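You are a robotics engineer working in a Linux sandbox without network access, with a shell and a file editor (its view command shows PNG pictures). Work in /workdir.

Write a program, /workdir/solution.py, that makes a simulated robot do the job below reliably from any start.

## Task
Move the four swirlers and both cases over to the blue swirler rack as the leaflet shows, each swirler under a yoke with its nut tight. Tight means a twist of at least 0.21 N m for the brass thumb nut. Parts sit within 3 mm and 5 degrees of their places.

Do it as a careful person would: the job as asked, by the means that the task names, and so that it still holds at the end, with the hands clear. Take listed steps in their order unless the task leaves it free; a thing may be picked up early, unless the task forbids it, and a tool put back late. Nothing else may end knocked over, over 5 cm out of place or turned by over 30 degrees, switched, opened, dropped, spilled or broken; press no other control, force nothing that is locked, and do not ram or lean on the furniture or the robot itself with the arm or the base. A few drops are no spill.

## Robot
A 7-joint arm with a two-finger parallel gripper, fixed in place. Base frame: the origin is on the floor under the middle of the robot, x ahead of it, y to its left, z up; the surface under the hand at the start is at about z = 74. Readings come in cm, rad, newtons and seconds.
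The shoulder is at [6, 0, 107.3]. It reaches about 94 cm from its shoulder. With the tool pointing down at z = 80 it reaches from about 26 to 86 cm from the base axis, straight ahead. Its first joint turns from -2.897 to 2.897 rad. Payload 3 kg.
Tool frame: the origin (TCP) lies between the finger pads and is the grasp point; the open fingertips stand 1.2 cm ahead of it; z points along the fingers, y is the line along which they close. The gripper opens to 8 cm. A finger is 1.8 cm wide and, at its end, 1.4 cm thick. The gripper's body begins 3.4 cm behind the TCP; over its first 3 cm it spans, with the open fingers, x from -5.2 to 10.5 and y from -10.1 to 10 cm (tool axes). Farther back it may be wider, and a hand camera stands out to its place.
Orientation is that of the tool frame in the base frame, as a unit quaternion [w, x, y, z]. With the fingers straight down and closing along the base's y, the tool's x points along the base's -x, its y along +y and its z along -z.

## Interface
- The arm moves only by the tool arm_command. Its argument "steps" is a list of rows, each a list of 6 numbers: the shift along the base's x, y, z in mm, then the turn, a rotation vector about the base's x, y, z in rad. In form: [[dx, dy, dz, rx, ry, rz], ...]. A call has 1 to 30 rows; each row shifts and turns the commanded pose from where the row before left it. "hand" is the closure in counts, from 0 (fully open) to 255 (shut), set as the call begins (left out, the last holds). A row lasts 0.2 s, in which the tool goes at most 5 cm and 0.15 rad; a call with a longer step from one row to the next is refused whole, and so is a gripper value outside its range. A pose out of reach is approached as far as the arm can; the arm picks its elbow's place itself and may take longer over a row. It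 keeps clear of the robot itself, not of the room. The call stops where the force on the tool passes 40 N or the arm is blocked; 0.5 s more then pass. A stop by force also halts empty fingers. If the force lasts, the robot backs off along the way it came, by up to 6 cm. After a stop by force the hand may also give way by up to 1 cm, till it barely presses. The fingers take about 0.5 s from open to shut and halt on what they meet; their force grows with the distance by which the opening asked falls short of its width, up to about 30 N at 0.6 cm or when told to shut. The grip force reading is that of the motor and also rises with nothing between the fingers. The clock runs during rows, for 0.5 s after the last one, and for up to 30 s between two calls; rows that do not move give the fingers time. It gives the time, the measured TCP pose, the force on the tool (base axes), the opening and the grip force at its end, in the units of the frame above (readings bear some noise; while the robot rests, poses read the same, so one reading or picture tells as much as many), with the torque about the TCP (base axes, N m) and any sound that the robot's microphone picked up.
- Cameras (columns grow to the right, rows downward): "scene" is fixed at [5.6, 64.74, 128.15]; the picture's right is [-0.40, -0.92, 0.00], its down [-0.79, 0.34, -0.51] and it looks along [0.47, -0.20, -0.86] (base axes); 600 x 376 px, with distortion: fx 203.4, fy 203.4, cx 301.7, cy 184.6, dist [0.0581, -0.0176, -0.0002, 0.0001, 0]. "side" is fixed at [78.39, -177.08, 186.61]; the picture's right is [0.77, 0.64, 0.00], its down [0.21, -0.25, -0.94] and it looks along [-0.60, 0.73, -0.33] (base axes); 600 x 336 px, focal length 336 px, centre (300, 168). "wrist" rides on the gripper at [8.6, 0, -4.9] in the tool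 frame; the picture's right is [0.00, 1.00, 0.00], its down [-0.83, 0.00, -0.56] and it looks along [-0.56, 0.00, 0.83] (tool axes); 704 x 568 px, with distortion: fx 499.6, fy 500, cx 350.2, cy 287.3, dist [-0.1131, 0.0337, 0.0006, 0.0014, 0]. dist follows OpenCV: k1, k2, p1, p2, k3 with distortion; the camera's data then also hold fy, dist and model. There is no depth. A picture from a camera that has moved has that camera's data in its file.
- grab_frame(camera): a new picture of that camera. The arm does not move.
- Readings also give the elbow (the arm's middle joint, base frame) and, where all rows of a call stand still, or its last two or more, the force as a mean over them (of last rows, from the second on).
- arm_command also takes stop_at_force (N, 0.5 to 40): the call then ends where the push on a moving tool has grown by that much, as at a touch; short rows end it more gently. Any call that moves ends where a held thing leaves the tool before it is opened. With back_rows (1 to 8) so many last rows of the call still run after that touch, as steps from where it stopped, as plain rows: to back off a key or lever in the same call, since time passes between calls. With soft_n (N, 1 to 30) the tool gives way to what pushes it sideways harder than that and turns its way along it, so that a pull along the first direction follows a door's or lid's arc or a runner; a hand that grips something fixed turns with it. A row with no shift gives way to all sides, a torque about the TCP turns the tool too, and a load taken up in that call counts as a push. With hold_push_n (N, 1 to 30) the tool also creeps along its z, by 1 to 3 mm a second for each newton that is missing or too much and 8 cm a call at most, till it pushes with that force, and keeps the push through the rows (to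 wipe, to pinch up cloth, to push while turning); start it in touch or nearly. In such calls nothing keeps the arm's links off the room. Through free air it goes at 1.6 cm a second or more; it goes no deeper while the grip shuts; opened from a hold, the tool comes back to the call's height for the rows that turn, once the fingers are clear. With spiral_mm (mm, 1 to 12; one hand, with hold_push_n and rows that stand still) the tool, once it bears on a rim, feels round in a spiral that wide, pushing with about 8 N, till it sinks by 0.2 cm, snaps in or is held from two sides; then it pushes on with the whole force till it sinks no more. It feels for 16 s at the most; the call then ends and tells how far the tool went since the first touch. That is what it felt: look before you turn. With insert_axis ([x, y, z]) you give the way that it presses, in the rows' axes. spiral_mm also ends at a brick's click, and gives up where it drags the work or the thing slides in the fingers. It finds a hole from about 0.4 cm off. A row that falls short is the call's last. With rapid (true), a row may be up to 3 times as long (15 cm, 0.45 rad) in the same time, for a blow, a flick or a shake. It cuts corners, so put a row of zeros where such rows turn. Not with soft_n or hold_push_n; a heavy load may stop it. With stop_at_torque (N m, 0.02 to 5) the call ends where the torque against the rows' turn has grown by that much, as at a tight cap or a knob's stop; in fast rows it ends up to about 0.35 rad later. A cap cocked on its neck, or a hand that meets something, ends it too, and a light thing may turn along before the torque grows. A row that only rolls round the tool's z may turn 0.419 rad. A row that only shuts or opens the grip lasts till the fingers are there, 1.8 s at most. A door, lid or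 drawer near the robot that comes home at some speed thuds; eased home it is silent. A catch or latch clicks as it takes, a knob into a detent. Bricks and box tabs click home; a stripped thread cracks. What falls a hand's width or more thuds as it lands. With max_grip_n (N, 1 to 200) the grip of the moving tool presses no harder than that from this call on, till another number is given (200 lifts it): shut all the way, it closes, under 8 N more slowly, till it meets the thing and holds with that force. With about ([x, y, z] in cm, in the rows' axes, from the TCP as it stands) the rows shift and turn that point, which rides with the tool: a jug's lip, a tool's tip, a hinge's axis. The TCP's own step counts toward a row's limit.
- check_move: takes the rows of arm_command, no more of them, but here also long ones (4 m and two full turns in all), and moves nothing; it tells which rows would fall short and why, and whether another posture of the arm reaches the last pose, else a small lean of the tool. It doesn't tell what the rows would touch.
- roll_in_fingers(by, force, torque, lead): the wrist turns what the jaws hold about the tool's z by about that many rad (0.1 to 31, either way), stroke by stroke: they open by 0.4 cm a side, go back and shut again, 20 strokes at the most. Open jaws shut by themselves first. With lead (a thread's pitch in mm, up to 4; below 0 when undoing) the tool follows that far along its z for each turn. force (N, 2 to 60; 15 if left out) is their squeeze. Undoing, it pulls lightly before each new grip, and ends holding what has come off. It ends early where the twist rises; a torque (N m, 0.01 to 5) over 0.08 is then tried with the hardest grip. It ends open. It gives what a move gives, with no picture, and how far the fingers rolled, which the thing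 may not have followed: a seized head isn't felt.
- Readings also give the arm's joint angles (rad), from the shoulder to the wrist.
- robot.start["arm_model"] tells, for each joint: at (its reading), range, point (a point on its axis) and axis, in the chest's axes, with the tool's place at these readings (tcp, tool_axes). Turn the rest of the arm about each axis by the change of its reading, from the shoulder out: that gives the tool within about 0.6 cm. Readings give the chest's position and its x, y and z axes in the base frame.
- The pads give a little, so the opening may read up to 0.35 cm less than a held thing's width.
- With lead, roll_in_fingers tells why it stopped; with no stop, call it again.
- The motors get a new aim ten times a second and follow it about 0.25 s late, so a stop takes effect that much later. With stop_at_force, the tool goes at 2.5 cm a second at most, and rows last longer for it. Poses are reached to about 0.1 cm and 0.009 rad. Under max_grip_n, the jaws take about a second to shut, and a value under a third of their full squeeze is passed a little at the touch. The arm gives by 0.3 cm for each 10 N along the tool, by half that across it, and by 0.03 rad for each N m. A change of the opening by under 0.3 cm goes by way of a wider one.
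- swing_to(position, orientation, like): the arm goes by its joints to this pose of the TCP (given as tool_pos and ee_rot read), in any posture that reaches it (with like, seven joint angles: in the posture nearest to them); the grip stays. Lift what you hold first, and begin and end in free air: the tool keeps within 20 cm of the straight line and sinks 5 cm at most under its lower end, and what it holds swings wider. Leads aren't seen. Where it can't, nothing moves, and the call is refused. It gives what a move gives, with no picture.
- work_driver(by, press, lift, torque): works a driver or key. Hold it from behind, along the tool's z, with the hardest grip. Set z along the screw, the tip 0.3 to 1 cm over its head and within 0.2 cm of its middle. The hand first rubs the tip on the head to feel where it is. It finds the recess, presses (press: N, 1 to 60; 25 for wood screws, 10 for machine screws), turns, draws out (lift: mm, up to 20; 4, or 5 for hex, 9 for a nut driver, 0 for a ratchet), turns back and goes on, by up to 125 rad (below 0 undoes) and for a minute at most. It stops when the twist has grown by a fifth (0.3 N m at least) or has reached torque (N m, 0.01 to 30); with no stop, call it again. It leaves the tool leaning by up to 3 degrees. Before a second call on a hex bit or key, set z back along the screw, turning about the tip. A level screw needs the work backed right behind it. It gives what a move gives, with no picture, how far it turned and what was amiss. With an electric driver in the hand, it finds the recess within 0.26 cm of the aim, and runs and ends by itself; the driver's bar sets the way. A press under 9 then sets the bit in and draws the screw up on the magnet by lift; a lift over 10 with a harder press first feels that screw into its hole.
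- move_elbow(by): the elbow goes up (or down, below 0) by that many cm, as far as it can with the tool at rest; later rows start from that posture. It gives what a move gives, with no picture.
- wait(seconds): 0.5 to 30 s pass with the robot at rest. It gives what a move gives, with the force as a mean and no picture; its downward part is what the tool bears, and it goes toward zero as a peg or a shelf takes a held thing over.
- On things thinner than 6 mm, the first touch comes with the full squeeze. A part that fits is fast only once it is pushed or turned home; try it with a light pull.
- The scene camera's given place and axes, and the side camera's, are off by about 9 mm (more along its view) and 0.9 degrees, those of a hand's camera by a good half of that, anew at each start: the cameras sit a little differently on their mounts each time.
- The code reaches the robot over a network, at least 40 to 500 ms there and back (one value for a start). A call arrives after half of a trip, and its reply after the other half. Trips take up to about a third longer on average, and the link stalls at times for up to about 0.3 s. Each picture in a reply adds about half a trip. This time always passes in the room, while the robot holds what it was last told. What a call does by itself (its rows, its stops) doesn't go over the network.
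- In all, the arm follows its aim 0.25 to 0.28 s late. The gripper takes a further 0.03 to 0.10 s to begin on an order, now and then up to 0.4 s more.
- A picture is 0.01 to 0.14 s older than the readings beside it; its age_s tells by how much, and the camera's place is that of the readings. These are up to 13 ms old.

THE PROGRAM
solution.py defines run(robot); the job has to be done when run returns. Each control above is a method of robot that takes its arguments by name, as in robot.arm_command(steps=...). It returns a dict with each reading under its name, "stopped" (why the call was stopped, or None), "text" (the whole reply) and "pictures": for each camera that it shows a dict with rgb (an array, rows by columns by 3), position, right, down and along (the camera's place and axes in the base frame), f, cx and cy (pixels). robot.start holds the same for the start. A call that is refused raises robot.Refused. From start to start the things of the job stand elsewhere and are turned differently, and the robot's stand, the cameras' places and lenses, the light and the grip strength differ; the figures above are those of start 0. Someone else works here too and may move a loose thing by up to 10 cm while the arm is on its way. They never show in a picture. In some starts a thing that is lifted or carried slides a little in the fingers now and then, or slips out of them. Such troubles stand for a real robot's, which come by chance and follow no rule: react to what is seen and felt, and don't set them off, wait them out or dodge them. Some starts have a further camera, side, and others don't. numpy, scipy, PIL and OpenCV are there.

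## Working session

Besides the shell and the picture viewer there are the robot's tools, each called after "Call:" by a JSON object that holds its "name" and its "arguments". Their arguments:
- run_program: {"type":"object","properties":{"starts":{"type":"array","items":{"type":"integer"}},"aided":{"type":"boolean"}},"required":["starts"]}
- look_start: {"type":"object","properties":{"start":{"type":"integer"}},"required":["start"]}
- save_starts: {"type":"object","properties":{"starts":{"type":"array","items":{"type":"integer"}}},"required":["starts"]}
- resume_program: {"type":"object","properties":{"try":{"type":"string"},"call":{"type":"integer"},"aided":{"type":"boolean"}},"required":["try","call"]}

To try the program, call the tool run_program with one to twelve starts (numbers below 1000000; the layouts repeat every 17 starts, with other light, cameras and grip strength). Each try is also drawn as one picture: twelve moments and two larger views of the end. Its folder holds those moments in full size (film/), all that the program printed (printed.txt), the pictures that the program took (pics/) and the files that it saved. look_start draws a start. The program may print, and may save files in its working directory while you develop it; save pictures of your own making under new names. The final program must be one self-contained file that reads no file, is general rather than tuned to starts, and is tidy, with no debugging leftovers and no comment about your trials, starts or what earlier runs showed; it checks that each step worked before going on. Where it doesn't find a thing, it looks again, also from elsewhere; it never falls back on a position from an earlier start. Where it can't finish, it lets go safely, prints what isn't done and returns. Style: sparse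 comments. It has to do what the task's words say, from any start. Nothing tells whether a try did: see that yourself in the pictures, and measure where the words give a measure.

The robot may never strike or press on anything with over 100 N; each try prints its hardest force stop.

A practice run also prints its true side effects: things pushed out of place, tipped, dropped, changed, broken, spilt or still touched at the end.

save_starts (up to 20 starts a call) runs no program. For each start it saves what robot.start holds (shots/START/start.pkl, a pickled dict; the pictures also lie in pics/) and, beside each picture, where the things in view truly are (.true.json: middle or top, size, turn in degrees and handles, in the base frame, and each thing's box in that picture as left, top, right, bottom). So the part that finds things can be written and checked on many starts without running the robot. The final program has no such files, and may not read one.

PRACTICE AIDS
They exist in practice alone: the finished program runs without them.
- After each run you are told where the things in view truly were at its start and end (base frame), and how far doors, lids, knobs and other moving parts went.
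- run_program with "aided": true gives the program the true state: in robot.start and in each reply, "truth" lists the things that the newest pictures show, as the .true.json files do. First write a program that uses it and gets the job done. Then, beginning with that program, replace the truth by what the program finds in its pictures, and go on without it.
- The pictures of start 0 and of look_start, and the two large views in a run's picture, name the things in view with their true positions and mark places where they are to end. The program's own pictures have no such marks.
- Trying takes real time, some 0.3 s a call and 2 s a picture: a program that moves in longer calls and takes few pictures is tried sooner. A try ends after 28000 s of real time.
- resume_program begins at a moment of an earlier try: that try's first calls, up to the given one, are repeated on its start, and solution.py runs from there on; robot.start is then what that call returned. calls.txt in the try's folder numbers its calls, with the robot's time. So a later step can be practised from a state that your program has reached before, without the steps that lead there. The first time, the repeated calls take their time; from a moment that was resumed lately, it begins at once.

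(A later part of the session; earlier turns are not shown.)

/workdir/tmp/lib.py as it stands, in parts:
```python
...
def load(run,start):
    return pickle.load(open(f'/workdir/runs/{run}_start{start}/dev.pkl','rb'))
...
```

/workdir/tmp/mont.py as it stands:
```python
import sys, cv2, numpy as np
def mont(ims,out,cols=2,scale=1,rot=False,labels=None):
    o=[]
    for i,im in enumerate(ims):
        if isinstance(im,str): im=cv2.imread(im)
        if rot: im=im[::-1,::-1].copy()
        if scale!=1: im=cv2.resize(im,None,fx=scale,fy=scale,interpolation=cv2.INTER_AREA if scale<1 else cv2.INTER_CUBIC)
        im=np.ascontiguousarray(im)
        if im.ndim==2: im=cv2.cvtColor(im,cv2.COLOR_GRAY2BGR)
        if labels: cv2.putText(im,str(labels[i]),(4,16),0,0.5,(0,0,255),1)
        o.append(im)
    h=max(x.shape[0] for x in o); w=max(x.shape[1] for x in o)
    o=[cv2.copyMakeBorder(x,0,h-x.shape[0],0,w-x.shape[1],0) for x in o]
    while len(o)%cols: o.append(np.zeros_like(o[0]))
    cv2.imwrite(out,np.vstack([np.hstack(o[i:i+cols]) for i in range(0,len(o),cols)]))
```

Call:
{"name": "run_program", "arguments": {"starts": [512,513,514,515,516,517,518,519,520,521,522,523]}}

```text
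start 512: the program ran to its end; ended at 1031 s after 678 calls; force stops 0; side effects: none; picture: runs/042_start512/film.png
truly, at the start (base frame, cm): small swirler middle [22.7, 56.8, 77.1], turned -157.0 degrees; neck yoke middle [26.6, 31.3, 74.5], turned -151.0 degrees; small swirler middle [13.1, 63.3, 77.1], turned 77.0 degrees; neck yoke middle [32.8, 37.1, 74.5], turned -133.0 degrees; small swirler middle [33.9, 63.2, 77.1], turned 73.0 degrees; neck yoke middle [38.7, 25.7, 74.5], turned -22.0 degrees; small swirler middle [29.3, 70.2, 77.1], turned 170.0 degrees; neck yoke middle [52.7, 13.5, 74.5], turned 46.0 degrees; pin case middle [68.7, 11.1, 75.9], turned -86.0 degrees; target case middle [79.7, 30.1, 75.9], turned -108.0 degrees; brass thumb nut middle [69.4, 26.1, 74.8], turned -46.0 degrees; brass thumb nut middle [63.6, 3.6, 74.8], turned 154.0 degrees; brass thumb nut middle [45.1, 13.3, 74.8], turned 135.0 degrees; brass thumb nut middle [60.3, -2.0, 74.8], turned 1.0 degrees; blue swirler rack middle [46.0, 38.6, 77.4], turned -45.0 degrees; leaflet middle [60.0, 52.7, 91.3], turned -45.0 degrees
truly, at the end (base frame, cm): small swirler middle [53.2, 31.5, 78.6], turned 158.0 degrees; neck yoke middle [53.3, 31.5, 79.0], turned 135.0 degrees; small swirler middle [48.4, 36.4, 78.6], turned 33.0 degrees; neck yoke middle [38.8, 45.9, 79.0], turned -45.0 degrees; small swirler middle [43.6, 41.1, 78.6], turned 73.0 degrees; neck yoke middle [48.5, 36.3, 79.0], turned -45.0 degrees; small swirler middle [38.8, 46.0, 78.6], turned 147.0 degrees; neck yoke middle [43.6, 41.2, 79.0], turned 135.0 degrees; pin case middle [33.8, 50.9, 77.4], turned -45.0 degrees; target case middle [58.2, 26.6, 77.4], turned -45.0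 degrees; brass thumb nut middle [42.5, 49.6, 80.3], turned -57.0 degrees; brass thumb nut middle [47.3, 44.8, 80.3], turned 162.0 degrees; brass thumb nut middle [56.9, 35.2, 80.3], turned 143.0 degrees; brass thumb nut middle [52.1, 40.0, 80.3], turned 40.0 degrees; blue swirler rack middle [46.0, 38.7, 77.4], turned -45.0 degrees; leaflet middle [60.0, 52.7, 91.3], turned -45.0 degrees
Trying the yoke again: a part slipped out of the fingers.
All parts are in their places and the nuts are tight.

start 513: the program ran to its end; ended at 1295 s after 671 calls; force stops 0; side effects: none; picture: runs/042_start513/film.png
truly, at the start (base frame, cm): small swirler middle [12.0, 64.2, 77.1], turned -50.0 degrees; neck yoke middle [9.6, 56.0, 74.5], turned 33.0 degrees; small swirler middle [18.9, 72.6, 77.1], turned 91.0 degrees; neck yoke middle [19.9, 44.2, 74.5], turned 98.0 degrees; small swirler middle [23.9, 80.7, 77.1], turned 62.0 degrees; neck yoke middle [29.1, 33.7, 74.5], turned 62.0 degrees; small swirler middle [9.1, 74.9, 77.1], turned 9.0 degrees; neck yoke middle [43.0, 22.9, 74.5], turned 43.0 degrees; pin case middle [48.8, 25.9, 75.9], turned -130.0 degrees; target case middle [68.2, 37.4, 75.9], turned -91.0 degrees; brass thumb nut middle [56.6, 18.5, 74.8], turned 68.0 degrees; brass thumb nut middle [52.3, 31.5, 74.8], turned 12.0 degrees; brass thumb nut middle [36.4, 21.3, 74.8], turned -179.0 degrees; brass thumb nut middle [71.6, 45.8, 74.8], turned 44.0 degrees; blue swirler rack middle [35.4, 49.2, 77.4], turned -45.0 degrees
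truly, at the end (base frame, cm): small swirler middle [42.6, 42.2, 78.6], turned -94.0 degrees; neck yoke middle [33.0, 51.8, 79.0], turned -45.0 degrees; small swirler middle [37.7, 47.0, 78.6], turned 91.0 degrees; neck yoke middle [37.8, 47.0, 79.0], turned 136.0 degrees; small swirler middle [28.1, 56.6, 78.6], turned 61.0 degrees; neck yoke middle [42.6, 42.2, 79.0], turned 134.0 degrees; small swirler middle [32.9, 51.8, 78.6], turned -9.0 degrees; neck yoke middle [28.1, 56.6, 79.0], turned -45.0 degrees; pin case middle [23.1, 61.6, 77.4], turned -45.0 degrees; target case middle [47.4, 37.3, 77.4], turned -45.0 degrees; brass thumb nut middle [41.4, 50.7, 80.3], turned 99.0 degrees; brass thumb nut middle [36.6, 55.5, 80.3], turned 4.0 degrees; brass thumb nut middle [46.2, 45.9, 80.3], turned -170.0 degrees; brass thumb nut middle [31.8, 60.3, 80.3], turned 32.0 degrees; blue swirler rack middle [35.3, 49.4, 77.4], turned -45.0 degrees; leaflet middle [49.4, 63.3, 91.3], turned -45.0 degrees
Trying the target case again: a part slipped out of the fingers.
All parts are in their places and the nuts are tight.

start 514: the program ran to its end; ended at 1124 s after 679 calls; force stops 0; side effects: none; picture: runs/042_start514/film.png
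truly, at the start (base frame, cm): small swirler middle [27.8, 86.0, 77.1], turned 95.0 degrees; neck yoke middle [13.4, 52.3, 74.5], turned 23.0 degrees; small swirler middle [2.6, 60.2, 77.1], turned -19.0 degrees; neck yoke middle [25.4, 42.8, 74.5], turned 52.0 degrees; small swirler middle [30.8, 73.6, 77.1], turned 69.0 degrees; neck yoke middle [35.4, 31.1, 74.5], turned 44.0 degrees; small swirler middle [18.6, 65.5, 77.1], turned 86.0 degrees; neck yoke middle [47.4, 22.1, 74.5], turned 39.0 degrees; pin case middle [67.3, 38.2, 75.9], turned 145.0 degrees; target case middle [75.2, 31.2, 75.9], turned -51.0 degrees; brass thumb nut middle [40.7, 20.8, 74.8], turned 127.0 degrees; brass thumb nut middle [53.2, 9.8, 74.8], turned 118.0 degrees; brass thumb nut middle [61.8, 30.0, 74.8], turned -159.0 degrees; brass thumb nut middle [56.4, 15.1, 74.8], turned 19.0 degrees; blue swirler rack middle [38.9, 45.7, 77.4], turned -45.0 degrees; leaflet middle [52.9, 59.7, 91.3], turned -45.0 degrees
truly, at the end (base frame, cm): small swirler middle [31.7, 53.0, 78.6], turned 30.0 degrees; neck yoke middle [41.3, 43.4, 79.0], turned -45.0 degrees; small swirler middle [46.1, 38.6, 78.6], turned -63.0 degrees; neck yoke middle [36.5, 48.2, 79.0], turned -45.0 degrees; small swirler middle [36.5, 48.2, 78.6], turned 116.0 degrees; neck yoke middle [31.7, 53.0, 79.0], turned -45.0 degrees; small swirler middle [41.3, 43.4, 78.6], turned 65.0 degrees; neck yoke middle [46.1, 38.6, 79.0], turned 135.0 degrees; pin case middle [26.8, 57.9, 77.4], turned -45.0 degrees; target case middle [51.1, 33.7, 77.4], turned -45.0 degrees; brass thumb nut middle [49.8, 42.2, 80.3], turned 137.0 degrees; brass thumb nut middle [45.0, 47.0, 80.3], turned 148.0 degrees; brass thumb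 nut middle [35.4, 56.7, 80.3], turned -150.0 degrees; brass thumb nut middle [40.2, 51.9, 80.3], turned 52.0 degrees; blue swirler rack middle [38.9, 45.8, 77.4], turned -45.0 degrees; leaflet middle [52.9, 59.7, 91.3], turned -45.0 degrees
Trying the pin case again: a part slipped out of the fingers.
All parts are in their places and the nuts are tight.

start 515: the program ran to its end; ended at 1053 s after 656 calls; force stops 0; side effects: none; picture: runs/042_start515/film.png
truly, at the start (base frame, cm): small swirler middle [19.5, 78.2, 77.1], turned -107.0 degrees; neck yoke middle [0.1, 58.0, 74.5], turned -164.0 degrees; small swirler middle [5.1, 70.4, 77.1], turned -14.0 degrees; neck yoke middle [21.1, 39.1, 74.5], turned 52.0 degrees; small swirler middle [9.9, 63.8, 77.1], turned -115.0 degrees; neck yoke middle [28.6, 27.2, 74.5], turned 88.0 degrees; small swirler middle [15.2, 69.4, 77.1], turned -139.0 degrees; neck yoke middle [37.8, 16.7, 74.5], turned -132.0 degrees; pin case middle [51.0, 19.7, 75.9], turned -41.0 degrees; target case middle [54.3, 29.8, 75.9], turned -56.0 degrees; brass thumb nut middle [69.6, 26.5, 74.8], turned -55.0 degrees; brass thumb nut middle [58.5, 17.7, 74.8], turned -126.0 degrees; brass thumb nut middle [65.7, 41.1, 74.8], turned -108.0 degrees; brass thumb nut middle [39.6, 22.3, 74.8], turned 131.0 degrees; grey t-shirt middle [66.4, -5.4, 75.1], its own corners (two of the hem, then the upper outer ends) [[80.7, -17.5, 74.2], [91.0, 7.3, 74.2], [66.7, 14.8, 74.1], [57.1, -26.6, 74.1]], the middle of its top edge [45.4, -5.2, 74.9], 45% lying open; blue swirler rack middle [31.8, 45.7, 77.4], turned -45.0 degrees
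truly, at the end (base frame, cm): small swirler middle [24.6, 53.0, 78.6], turned -156.0 degrees; neck yoke middle [29.3, 48.2, 79.0], turned 135.0 degrees; small swirler middle [29.3, 48.2, 78.6], turned -37.0 degrees; neck yoke middle [24.5, 53.1, 79.0], turned -45.0 degrees; small swirler middle [38.9, 38.5, 78.6], turned -160.0 degrees; neck yoke middle [39.0, 38.5, 79.0], turned 135.0 degrees; small swirler middle [34.2, 43.4, 78.6], turned -137.0 degrees; neck yoke middle [34.2, 43.4, 79.0], turned -45.0 degrees; pin case middle [19.6, 58.0, 77.4], turned -46.0 degrees; target case middle [43.9, 33.5, 77.4], turned -46.0 degrees; brass thumb nut middle [33.1, 51.8, 80.3], turned -24.0 degrees; brass thumb nut middle [37.9, 47.0, 80.3], turned -73.0 degrees; brass thumb nut middle [28.3, 56.7, 80.3], turned 125.0 degrees; brass thumb nut middle [42.6, 42.2, 80.3], turned 140.0 degrees; blue swirler rack middle [31.8, 45.8, 77.4], turned -45.0 degrees; leaflet middle [45.9, 59.7, 91.3], turned -45.0 degrees
Trying the swirler again: the swirler or a part beside it is not where it was.
All parts are in their places and the nuts are tight.

start 516: the program ran to its end; ended at 1041 s after 659 calls; force stops 0; side effects: none; picture: runs/042_start516/film.png
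truly, at the start (base frame, cm): small swirler middle [27.9, 41.0, 77.1], turned 63.0 degrees; neck yoke middle [9.0, 53.9, 74.5], turned -91.0 degrees; small swirler middle [17.3, 60.0, 77.1], turned 149.0 degrees; neck yoke middle [23.2, 34.4, 74.5], turned -137.0 degrees; small swirler middle [25.4, 63.1, 77.1], turned -5.0 degrees; neck yoke middle [37.6, 31.4, 74.5], turned 44.0 degrees; small swirler middle [27.1, 82.0, 77.1], turned 115.0 degrees; neck yoke middle [50.7, 11.5, 74.5], turned 52.0 degrees; pin case middle [62.3, 16.2, 75.9], turned -45.0 degrees; target case middle [81.7, 29.8, 75.9], turned 40.0 degrees; brass thumb nut middle [57.0, 20.3, 74.8], turned 21.0 degrees; brass thumb nut middle [66.5, 12.0, 74.8], turned -113.0 degrees; brass thumb nut middle [67.1, 24.8, 74.8], turned -122.0 degrees; brass thumb nut middle [40.2, 20.0, 74.8], turned -169.0 degrees; blue swirler rack middle [42.4, 42.1, 77.4], turned -45.0 degrees
truly, at the end (base frame, cm): small swirler middle [49.7, 35.0, 78.6], turned 42.0 degrees; neck yoke middle [40.0, 44.6, 79.0], turned -45.0 degrees; small swirler middle [44.8, 39.8, 78.6], turned 127.0 degrees; neck yoke middle [49.7, 35.0, 79.0], turned 135.0 degrees; small swirler middle [40.0, 44.6, 78.6], turned -26.0 degrees; neck yoke middle [35.3, 49.5, 79.0], turned 135.0 degrees; small swirler middle [35.3, 49.5, 78.6], turned 92.0 degrees; neck yoke middle [44.9, 39.8, 79.0], turned 135.0 degrees; pin case middle [30.3, 54.4, 77.4], turned -44.0 degrees; target case middle [54.7, 30.0, 77.4], turned -45.0 degrees; brass thumb nut middle [48.6, 43.5, 80.3], turned 73.0 degrees; brass thumb nut middle [43.8, 48.3, 80.3], turned -33.0 degrees; brass thumb nut middle [39.0, 53.1, 80.3], turned -114.0 degrees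; brass thumb nut middle [53.4, 38.7, 80.3], turned 178.0 degrees; blue swirler rack middle [42.5, 42.2, 77.4], turned -45.0 degrees; leaflet middle [56.5, 56.2, 91.3], turned -45.0 degrees
All parts are in their places and the nuts are tight.

start 517: the program ran to its end; ended at 1185 s after 714 calls; force stops 0; side effects: none; picture: runs/042_start517/film.png
truly, at the start (base frame, cm): small swirler middle [33.2, 82.0, 77.1], turned 0.0 degrees; neck yoke middle [14.1, 64.0, 74.5], turned -149.0 degrees; small swirler middle [33.5, 68.9, 77.1], turned -158.0 degrees; neck yoke middle [30.9, 46.4, 74.5], turned 46.0 degrees; small swirler middle [22.3, 53.3, 77.1], turned 46.0 degrees; neck yoke middle [42.8, 35.6, 74.5], turned 67.0 degrees; small swirler middle [22.4, 67.0, 77.1], turned -29.0 degrees; neck yoke middle [51.7, 26.4, 74.5], turned 136.0 degrees; pin case middle [83.0, 25.7, 75.9], turned 131.0 degrees; target case middle [65.6, 25.0, 75.9], turned -148.0 degrees; brass thumb nut middle [81.9, 42.0, 74.8], turned -132.0 degrees; brass thumb nut middle [56.3, 20.6, 74.8], turned 111.0 degrees; brass thumb nut middle [76.0, 29.8, 74.8], turned 164.0 degrees; brass thumb nut middle [72.6, 21.3, 74.8], turned -95.0 degrees; blue swirler rack middle [49.5, 49.2, 77.4], turned -45.0 degrees
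truly, at the end (base frame, cm): small swirler middle [41.9, 56.5, 78.6], turned -23.0 degrees; neck yoke middle [41.9, 56.5, 79.0], turned 136.0 degrees; small swirler middle [46.8, 51.7, 78.6], turned -179.0 degrees; neck yoke middle [51.6, 47.0, 79.0], turned 136.0 degrees; small swirler middle [56.4, 42.2, 78.6], turned 0.0 degrees; neck yoke middle [56.5, 42.2, 79.0], turned 136.0 degrees; small swirler middle [51.6, 47.0, 78.6], turned -51.0 degrees; neck yoke middle [46.8, 51.8, 79.0], turned 136.0 degrees; pin case middle [36.9, 61.4, 77.4], turned -46.0 degrees; target case middle [61.4, 37.3, 77.4], turned -44.0 degrees; brass thumb nut middle [45.5, 60.2, 80.3], turned -174.0 degrees; brass thumb nut middle [60.1, 45.9, 80.3], turned 125.0 degrees; brass thumb nut middle [50.4, 55.4, 80.3], turned -166.0 degrees; brass thumb nut middle [55.2, 50.6, 80.3], turned -86.0 degrees; blue swirler rack middle [49.2, 49.3, 77.4], turned -45.0 degrees
Trying the nut again: a part slipped out of the fingers.
All parts are in their places and the nuts are tight.

start 518: the program ran to its end; ended at 1021 s after 641 calls; force stops 0; side effects: none; picture: runs/042_start518/film.png
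truly, at the start (base frame, cm): small swirler middle [19.0, 70.8, 77.1], turned -81.0 degrees; neck yoke middle [10.1, 45.8, 74.5], turned -136.0 degrees; small swirler middle [8.1, 75.4, 77.1], turned -7.0 degrees; neck yoke middle [17.3, 49.2, 74.5], turned 60.0 degrees; small swirler middle [5.3, 65.0, 77.1], turned -159.0 degrees; neck yoke middle [28.8, 37.4, 74.5], turned -115.0 degrees; small swirler middle [24.8, 82.5, 77.1], turned -106.0 degrees; neck yoke middle [39.7, 24.3, 74.5], turned 36.0 degrees; pin case middle [57.2, 21.0, 75.9], turned -32.0 degrees; target case middle [64.5, 31.8, 75.9], turned -65.0 degrees; brass thumb nut middle [71.3, 40.3, 74.8], turned 163.0 degrees; brass thumb nut middle [56.7, 33.7, 74.8], turned 143.0 degrees; brass thumb nut middle [47.8, 25.7, 74.8], turned -10.0 degrees; brass thumb nut middle [50.0, 12.8, 74.8], turned 101.0 degrees; blue swirler rack middle [35.4, 49.2, 77.4], turned -45.0 degrees
truly, at the end (base frame, cm): small swirler middle [37.6, 47.0, 78.6], turned -102.0 degrees; neck yoke middle [37.6, 47.0, 79.0], turned 136.0 degrees; small swirler middle [32.7, 51.7, 78.6], turned -29.0 degrees; neck yoke middle [32.7, 51.8, 79.0], turned -44.0 degrees; small swirler middle [42.4, 42.1, 78.6], turned 158.0 degrees; neck yoke middle [27.9, 56.5, 79.0], turned 135.0 degrees; small swirler middle [27.9, 56.5, 78.6], turned -85.0 degrees; neck yoke middle [42.4, 42.1, 79.0], turned -45.0 degrees; pin case middle [22.9, 61.5, 77.4], turned -45.0 degrees; target case middle [47.4, 37.2, 77.4], turned -45.0 degrees; brass thumb nut middle [31.5, 60.2, 80.3], turned 126.0 degrees; brass thumb nut middle [36.4, 55.4, 80.3], turned -120.0 degrees; brass thumb nut middle [41.2, 50.6, 80.3], turned 22.0 degrees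; brass thumb nut middle [46.0, 45.9, 80.3], turned 110.0 degrees; blue swirler rack middle [35.1, 49.3, 77.4], turned -45.0 degrees; leaflet middle [49.4, 63.3, 91.3], turned -45.0 degrees
All parts are in their places and the nuts are tight.

start 519: the program ran to its end; ended at 1140 s after 671 calls; force stops 0; side effects: none; picture: runs/042_start519/film.png
truly, at the start (base frame, cm): small swirler middle [15.7, 74.5, 77.1], turned 58.0 degrees; neck yoke middle [5.0, 58.3, 74.5], turned 29.0 degrees; small swirler middle [4.1, 74.7, 77.1], turned 92.0 degrees; neck yoke middle [18.5, 48.2, 74.5], turned 49.0 degrees; small swirler middle [26.1, 80.6, 77.1], turned -23.0 degrees; neck yoke middle [30.9, 34.3, 74.5], turned -132.0 degrees; small swirler middle [11.4, 67.1, 77.1], turned 41.0 degrees; neck yoke middle [42.2, 19.5, 74.5], turned 40.0 degrees; pin case middle [61.1, 24.2, 75.9], turned -162.0 degrees; target case middle [74.2, 41.7, 75.9], turned 103.0 degrees; brass thumb nut middle [50.6, 12.2, 74.8], turned -4.0 degrees; brass thumb nut middle [50.8, 25.6, 74.8], turned -40.0 degrees; brass thumb nut middle [57.3, 34.6, 74.8], turned 101.0 degrees; brass thumb nut middle [54.7, 18.0, 74.8], turned 31.0 degrees
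truly, at the end (base frame, cm): small swirler middle [32.7, 51.7, 78.6], turned 36.0 degrees; neck yoke middle [32.7, 51.7, 79.0], turned -45.0 degrees; small swirler middle [37.5, 46.9, 78.6], turned 46.0 degrees; neck yoke middle [37.5, 46.9, 79.0], turned 135.0 degrees; small swirler middle [27.9, 56.5, 78.6], turned -2.0 degrees; neck yoke middle [27.9, 56.5, 79.0], turned 135.0 degrees; small swirler middle [42.3, 42.1, 78.6], turned -2.0 degrees; neck yoke middle [42.3, 42.1, 79.0], turned 135.0 degrees; pin case middle [22.9, 61.5, 77.4], turned -45.0 degrees; target case middle [47.3, 37.1, 77.4], turned -45.0 degrees; brass thumb nut middle [46.0, 45.7, 80.3], turned 2.0 degrees; brass thumb nut middle [41.2, 50.6, 80.3], turned -47.0 degrees; brass thumb nut middle [31.6, 60.2, 80.3], turned 87.0 degrees; brass thumb nut middle [36.4, 55.4, 80.3], turned 61.0 degrees; blue swirler rack middle [35.2, 49.3, 77.4], turned -45.0 degrees; leaflet middle [49.5, 63.8, 91.3], turned -45.0 degrees
Trying the target case again: the target case sits too askew in the fingers.
All parts are in their places and the nuts are tight.

start 520: the program ran to its end; ended at 1242 s after 714 calls; force stops 0; side effects: none; picture: runs/042_start520/film.png
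truly, at the start (base frame, cm): small swirler middle [12.2, 49.8, 77.1], turned -54.0 degrees; neck yoke middle [6.6, 43.3, 74.5], turned 29.0 degrees; small swirler middle [16.0, 57.2, 77.1], turned 76.0 degrees; neck yoke middle [16.3, 32.4, 74.5], turned 64.0 degrees; small swirler middle [20.1, 65.7, 77.1], turned -166.0 degrees; neck yoke middle [28.1, 22.5, 74.5], turned -157.0 degrees; small swirler middle [6.7, 61.9, 77.1], turned -66.0 degrees; neck yoke middle [41.1, 9.9, 74.5], turned 42.0 degrees; pin case middle [56.1, 6.5, 75.9], turned -40.0 degrees; target case middle [63.1, 12.8, 75.9], turned -100.0 degrees; brass thumb nut middle [47.8, 11.5, 74.8], turned -41.0 degrees; brass thumb nut middle [54.3, 17.7, 74.8], turned -16.0 degrees; brass thumb nut middle [71.5, 32.4, 74.8], turned 71.0 degrees; brass thumb nut middle [64.7, 26.4, 74.8], turned 165.0 degrees; grey t-shirt middle [69.9, -16.0, 75.1], its own corners (two of the hem, then the upper outer ends) [[84.2, -28.2, 74.2], [94.5, -3.3, 74.2], [70.2, 4.2, 74.1], [60.6, -37.2, 74.1]], the middle of its top edge [48.9, -15.8, 74.9], 45% lying open; blue swirler rack middle [35.4, 35.1, 77.4], turned -45.0 degrees
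truly, at the end (base frame, cm): small swirler middle [42.3, 28.3, 78.6], turned -97.0 degrees; neck yoke middle [27.9, 42.6, 79.0], turned -45.0 degrees; small swirler middle [37.5, 33.1, 78.6], turned 36.0 degrees; neck yoke middle [37.6, 33.0, 79.0], turned -45.0 degrees; small swirler middle [27.9, 42.7, 78.6], turned 172.0 degrees; neck yoke middle [42.3, 28.3, 79.0], turned 135.0 degrees; small swirler middle [32.7, 37.9, 78.6], turned -111.0 degrees; neck yoke middle [32.8, 37.9, 79.0], turned 135.0 degrees; pin case middle [22.9, 47.6, 77.4], turned -46.0 degrees; target case middle [47.3, 23.4, 77.4], turned -45.0 degrees; brass thumb nut middle [46.0, 32.0, 80.3], turned -25.0 degrees; brass thumb nut middle [41.2, 36.8, 80.3], turned -4.0 degrees; brass thumb nut middle [31.5, 46.4, 80.3], turned -59.0 degrees; brass thumb nut middle [36.3, 41.6, 80.3], turned 69.0 degrees; leaflet middle [49.4, 49.1, 91.3], turned -45.0 degrees; blue swirler rack middle [35.1, 35.5, 77.4], turned -45.0 degrees
Trying the swirler again: a part slipped out of the fingers.
Trying the nut again: the nut or a part beside it is not where it was.
All parts are in their places and the nuts are tight.

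start 521: the program ran to its end; ended at 1216 s after 694 calls; force stops 0; side effects: none; picture: runs/042_start521/film.png
truly, at the start (base frame, cm): small swirler middle [4.7, 57.2, 77.1], turned -147.0 degrees; neck yoke middle [-6.7, 58.8, 74.5], turned 40.0 degrees; small swirler middle [-5.8, 71.0, 77.1], turned -95.0 degrees; neck yoke middle [12.4, 45.0, 74.5], turned -163.0 degrees; small swirler middle [9.9, 79.7, 77.1], turned 126.0 degrees; neck yoke middle [23.2, 35.5, 74.5], turned 44.0 degrees; small swirler middle [6.6, 66.2, 77.1], turned 28.0 degrees; neck yoke middle [35.2, 26.5, 74.5], turned 41.0 degrees; pin case middle [49.4, 21.6, 75.9], turned 93.0 degrees; target case middle [58.5, 34.4, 75.9], turned -47.0 degrees; brass thumb nut middle [34.3, 16.1, 74.8], turned 103.0 degrees; brass thumb nut middle [42.9, 29.7, 74.8], turned -145.0 degrees; brass thumb nut middle [63.2, 50.3, 74.8], turned 61.0 degrees; brass thumb nut middle [45.2, 15.5, 74.8], turned -35.0 degrees; grey t-shirt middle [62.8, -1.8, 75.1], its own corners (two of the hem, then the upper outer ends) [[77.2, -14.0, 74.2], [87.4, 10.8, 74.2], [63.2, 18.3, 74.1], [53.5, -23.0, 74.1]], the middle of its top edge [41.8, -1.7, 74.9], 45% lying open; blue swirler rack middle [28.3, 49.2, 77.4], turned -45.0 degrees
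truly, at the end (base frame, cm): small swirler middle [35.6, 42.1, 78.6], turned 171.0 degrees; neck yoke middle [26.0, 51.8, 79.0], turned -45.0 degrees; small swirler middle [26.0, 51.7, 78.6], turned -117.0 degrees; neck yoke middle [30.8, 46.9, 79.0], turned 134.0 degrees; small swirler middle [21.2, 56.5, 78.6], turned 103.0 degrees; neck yoke middle [21.2, 56.5, 79.0], turned -45.0 degrees; small swirler middle [30.8, 46.9, 78.6], turned -2.0 degrees; neck yoke middle [35.6, 42.1, 79.0], turned -45.0 degrees; pin case middle [16.2, 61.5, 77.4], turned -45.0 degrees; target case middle [40.4, 37.1, 77.4], turned -46.0 degrees; brass thumb nut middle [39.3, 45.7, 80.3], turned 112.0 degrees; brass thumb nut middle [29.7, 55.4, 80.3], turned -91.0 degrees; brass thumb nut middle [24.9, 60.2, 80.3], turned 114.0 degrees; brass thumb nut middle [34.5, 50.6, 80.3], turned -26.0 degrees; blue swirler rack middle [28.4, 49.3, 77.4], turned -45.0 degrees; leaflet middle [42.3, 63.3, 91.3], turned -45.0 degrees
Trying the swirler again: the swirler or a part beside it is not where it was.
All parts are in their places and the nuts are tight.

start 522: the program ran to its end; ended at 1166 s after 652 calls; force stops 0; side effects: none; picture: runs/042_start522/film.png
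truly, at the start (base frame, cm): small swirler middle [31.4, 77.6, 77.1], turned 107.0 degrees; neck yoke middle [7.5, 53.0, 74.5], turned -123.0 degrees; small swirler middle [17.9, 79.8, 77.1], turned 103.0 degrees; neck yoke middle [22.2, 39.3, 74.5], turned 41.0 degrees; small swirler middle [20.9, 68.5, 77.1], turned -51.0 degrees; neck yoke middle [30.3, 25.1, 74.5], turned 37.0 degrees; small swirler middle [1.6, 66.1, 77.1], turned -136.0 degrees; neck yoke middle [43.0, 15.8, 74.5], turned 43.0 degrees; pin case middle [54.8, 14.0, 75.9], turned -137.0 degrees; target case middle [65.5, 23.7, 75.9], turned 13.0 degrees; brass thumb nut middle [53.2, 23.2, 74.8], turned -44.0 degrees; brass thumb nut middle [35.7, 15.3, 74.8], turned 60.0 degrees; brass thumb nut middle [72.4, 29.4, 74.8], turned 117.0 degrees; brass thumb nut middle [62.4, 16.5, 74.8], turned -128.0 degrees; blue swirler rack middle [35.4, 42.1, 77.4], turned -45.0 degrees; leaflet middle [49.4, 56.2, 91.3], turned -45.0 degrees
truly, at the end (base frame, cm): small swirler middle [28.0, 49.4, 78.6], turned 62.0 degrees; neck yoke middle [32.8, 44.6, 79.0], turned 135.0 degrees; small swirler middle [32.8, 44.6, 78.6], turned 81.0 degrees; neck yoke middle [28.0, 49.4, 79.0], turned -45.0 degrees; small swirler middle [37.6, 39.8, 78.6], turned -52.0 degrees; neck yoke middle [42.4, 35.0, 79.0], turned -45.0 degrees; small swirler middle [42.4, 35.0, 78.6], turned 179.0 degrees; neck yoke middle [37.6, 39.7, 79.0], turned 135.0 degrees; pin case middle [22.9, 54.4, 77.4], turned -45.0 degrees; target case middle [47.3, 30.0, 77.4], turned -45.0 degrees; brass thumb nut middle [41.3, 43.5, 80.3], turned -61.0 degrees; brass thumb nut middle [46.1, 38.7, 80.3], turned 66.0 degrees; brass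 thumb nut middle [31.7, 53.1, 80.3], turned 147.0 degrees; brass thumb nut middle [36.5, 48.3, 80.3], turned -136.0 degrees; blue swirler rack middle [35.2, 42.2, 77.4], turned -45.0 degrees; leaflet middle [49.4, 56.2, 91.3], turned -45.0 degrees
All parts are in their places and the nuts are tight.

start 523: the program ran to its end; ended at 1096 s after 661 calls; force stops 0; side effects: none; picture: runs/042_start523/film.png
truly, at the start (base frame, cm): small swirler middle [59.0, 37.2, 77.1], turned 100.0 degrees; neck yoke middle [49.4, 33.6, 74.5], turned 9.0 degrees; small swirler middle [56.3, 46.8, 77.1], turned 41.0 degrees; neck yoke middle [50.4, 16.9, 74.5], turned -3.0 degrees; small swirler middle [67.7, 36.8, 77.1], turned -115.0 degrees; neck yoke middle [49.2, 2.6, 74.5], turned 4.0 degrees; small swirler middle [80.4, 42.3, 77.1], turned 108.0 degrees; neck yoke middle [48.7, -12.3, 74.5], turned -7.0 degrees; pin case middle [58.0, -25.4, 75.9], turned 5.0 degrees; target case middle [69.6, -16.7, 75.9], turned 133.0 degrees; brass thumb nut middle [62.4, -17.3, 74.8], turned -90.0 degrees; brass thumb nut middle [65.8, -25.1, 74.8], turned 121.0 degrees; brass thumb nut middle [78.0, -14.9, 74.8], turned -25.0 degrees; brass thumb nut middle [47.7, -26.5, 74.8], turned 112.0 degrees; blue swirler rack middle [64.8, 9.8, 77.4], turned -90.0 degrees; leaflet middle [84.7, 9.8, 91.3], turned -90.0 degrees
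truly, at the end (base frame, cm): small swirler middle [64.7, -0.2, 78.6], turned 56.0 degrees; neck yoke middle [64.8, 13.4, 79.0], turned -90.0 degrees; small swirler middle [64.8, 6.5, 78.6], turned -3.0 degrees; neck yoke middle [64.8, 20.1, 79.0], turned -91.0 degrees; small swirler middle [64.8, 13.4, 78.6], turned -138.0 degrees; neck yoke middle [64.7, -0.2, 79.0], turned 90.0 degrees; small swirler middle [64.8, 20.2, 78.6], turned 116.0 degrees; neck yoke middle [64.8, 6.5, 79.0], turned 90.0 degrees; pin case middle [64.8, 27.1, 77.4], turned -90.0 degrees; target case middle [64.7, -7.3, 77.4], turned -90.0 degrees; brass thumb nut middle [70.0, 6.6, 80.3], turned -103.0 degrees; brass thumb nut middle [70.0, 13.4, 80.3], turned 83.0 degrees; brass thumb nut middle [70.0, 20.2, 80.3], turned -110.0 degrees; brass thumb nut middle [70.0, -0.2, 80.3], turned 120.0 degrees; blue swirler rack middle [64.8, 10.0, 77.4], turned -90.0 degrees; leaflet middle [84.7, 9.8, 91.3], turned -90.0 degrees
Trying the swirler again: the swirler or a part beside it is not where it was.
All parts are in their places and the nuts are tight.
```

```bash
cd /workdir && export OMP_NUM_THREADS=1 OPENBLAS_NUM_THREADS=1 && cmp solution.py runs/042_start519/solution.py && echo same && cat > tmp/u10.py <<'E'
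exec(open('/workdir/tmp/lib.py').read())
D=load('041',502); last=None
for i,l in enumerate(D['pics']):
    for t in l['truth'] or ():
        if t['name']=='leaflet':
            c=t.get('centre') or t.get('middle')
            if c!=last: print('pic',i,'call',l['call'],c,'previous seen in pic',globals().get('pi'))
            last=c; pi=i
E
python3 tmp/u10.py; python3 -c "
import cv2; im=cv2.imread('/workdir/runs/042_start519/film.png'); print(im.shape); k=1400/im.shape[1]; cv2.imwrite('/workdir/tmp/o.png',cv2.resize(im,None,fx=k,fy=k,interpolation=cv2.INTER_AREA))"
```

```text
same
pic 0 call 2 [49.5, 63.8, 91.3] previous seen in pic None
pic 94 call 663 [49.6, 64.1, 91.3] previous seen in pic 93
pic 95 call 674 [49.5, 64.1, 91.3] previous seen in pic 94
(1000, 1280, 3)
```

View /workdir/tmp/o.png

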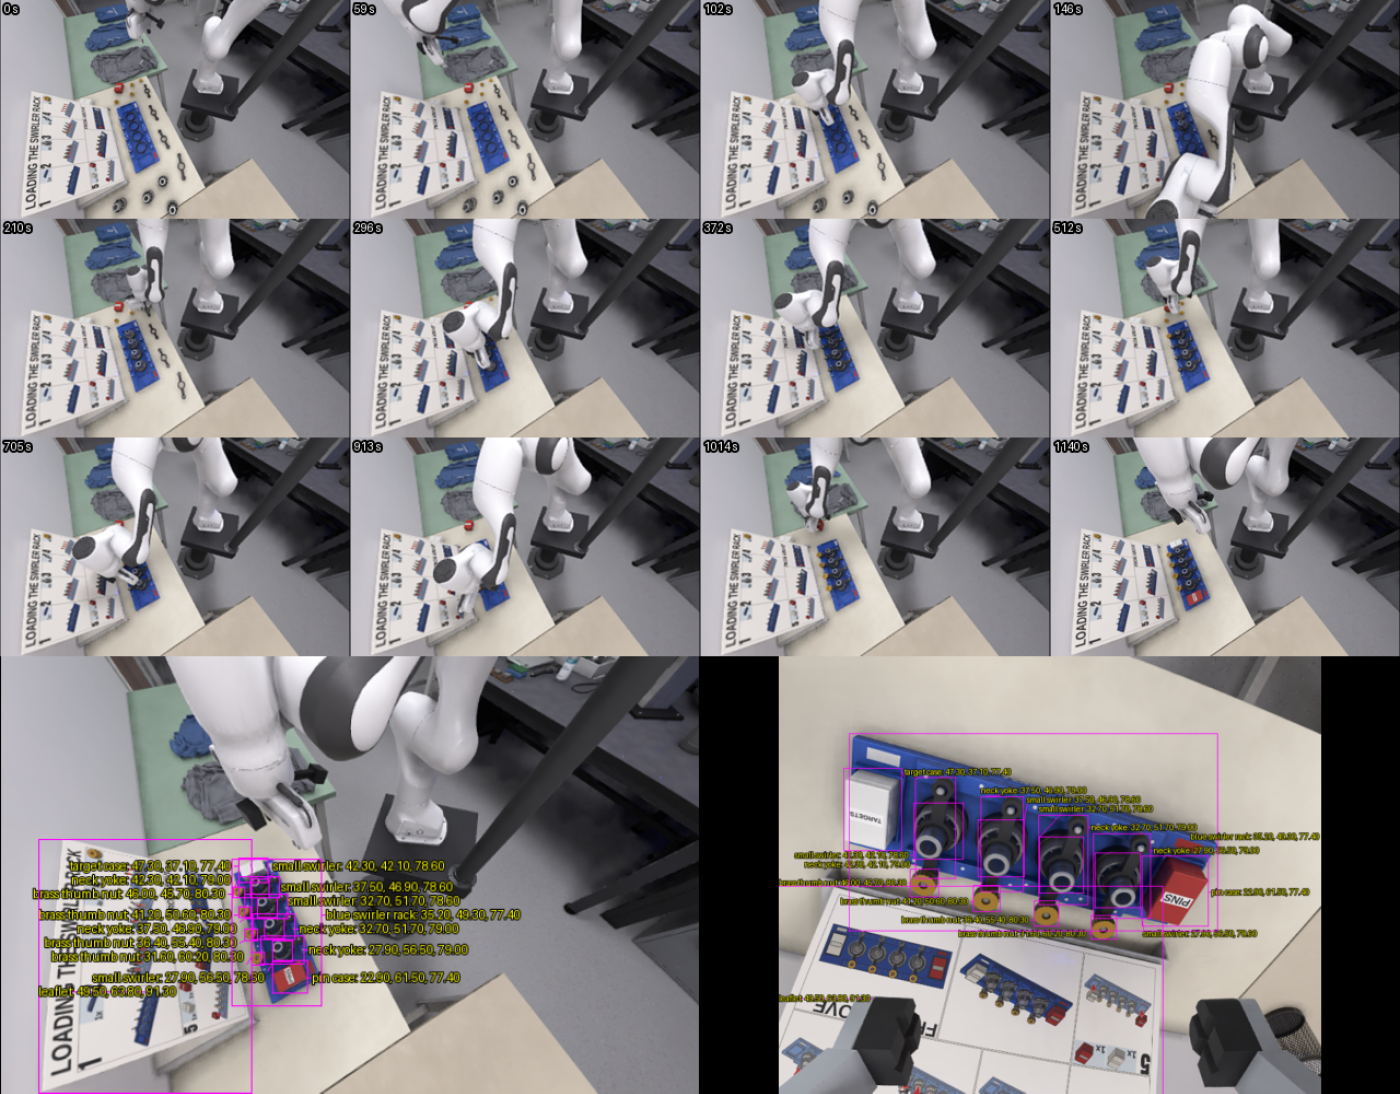

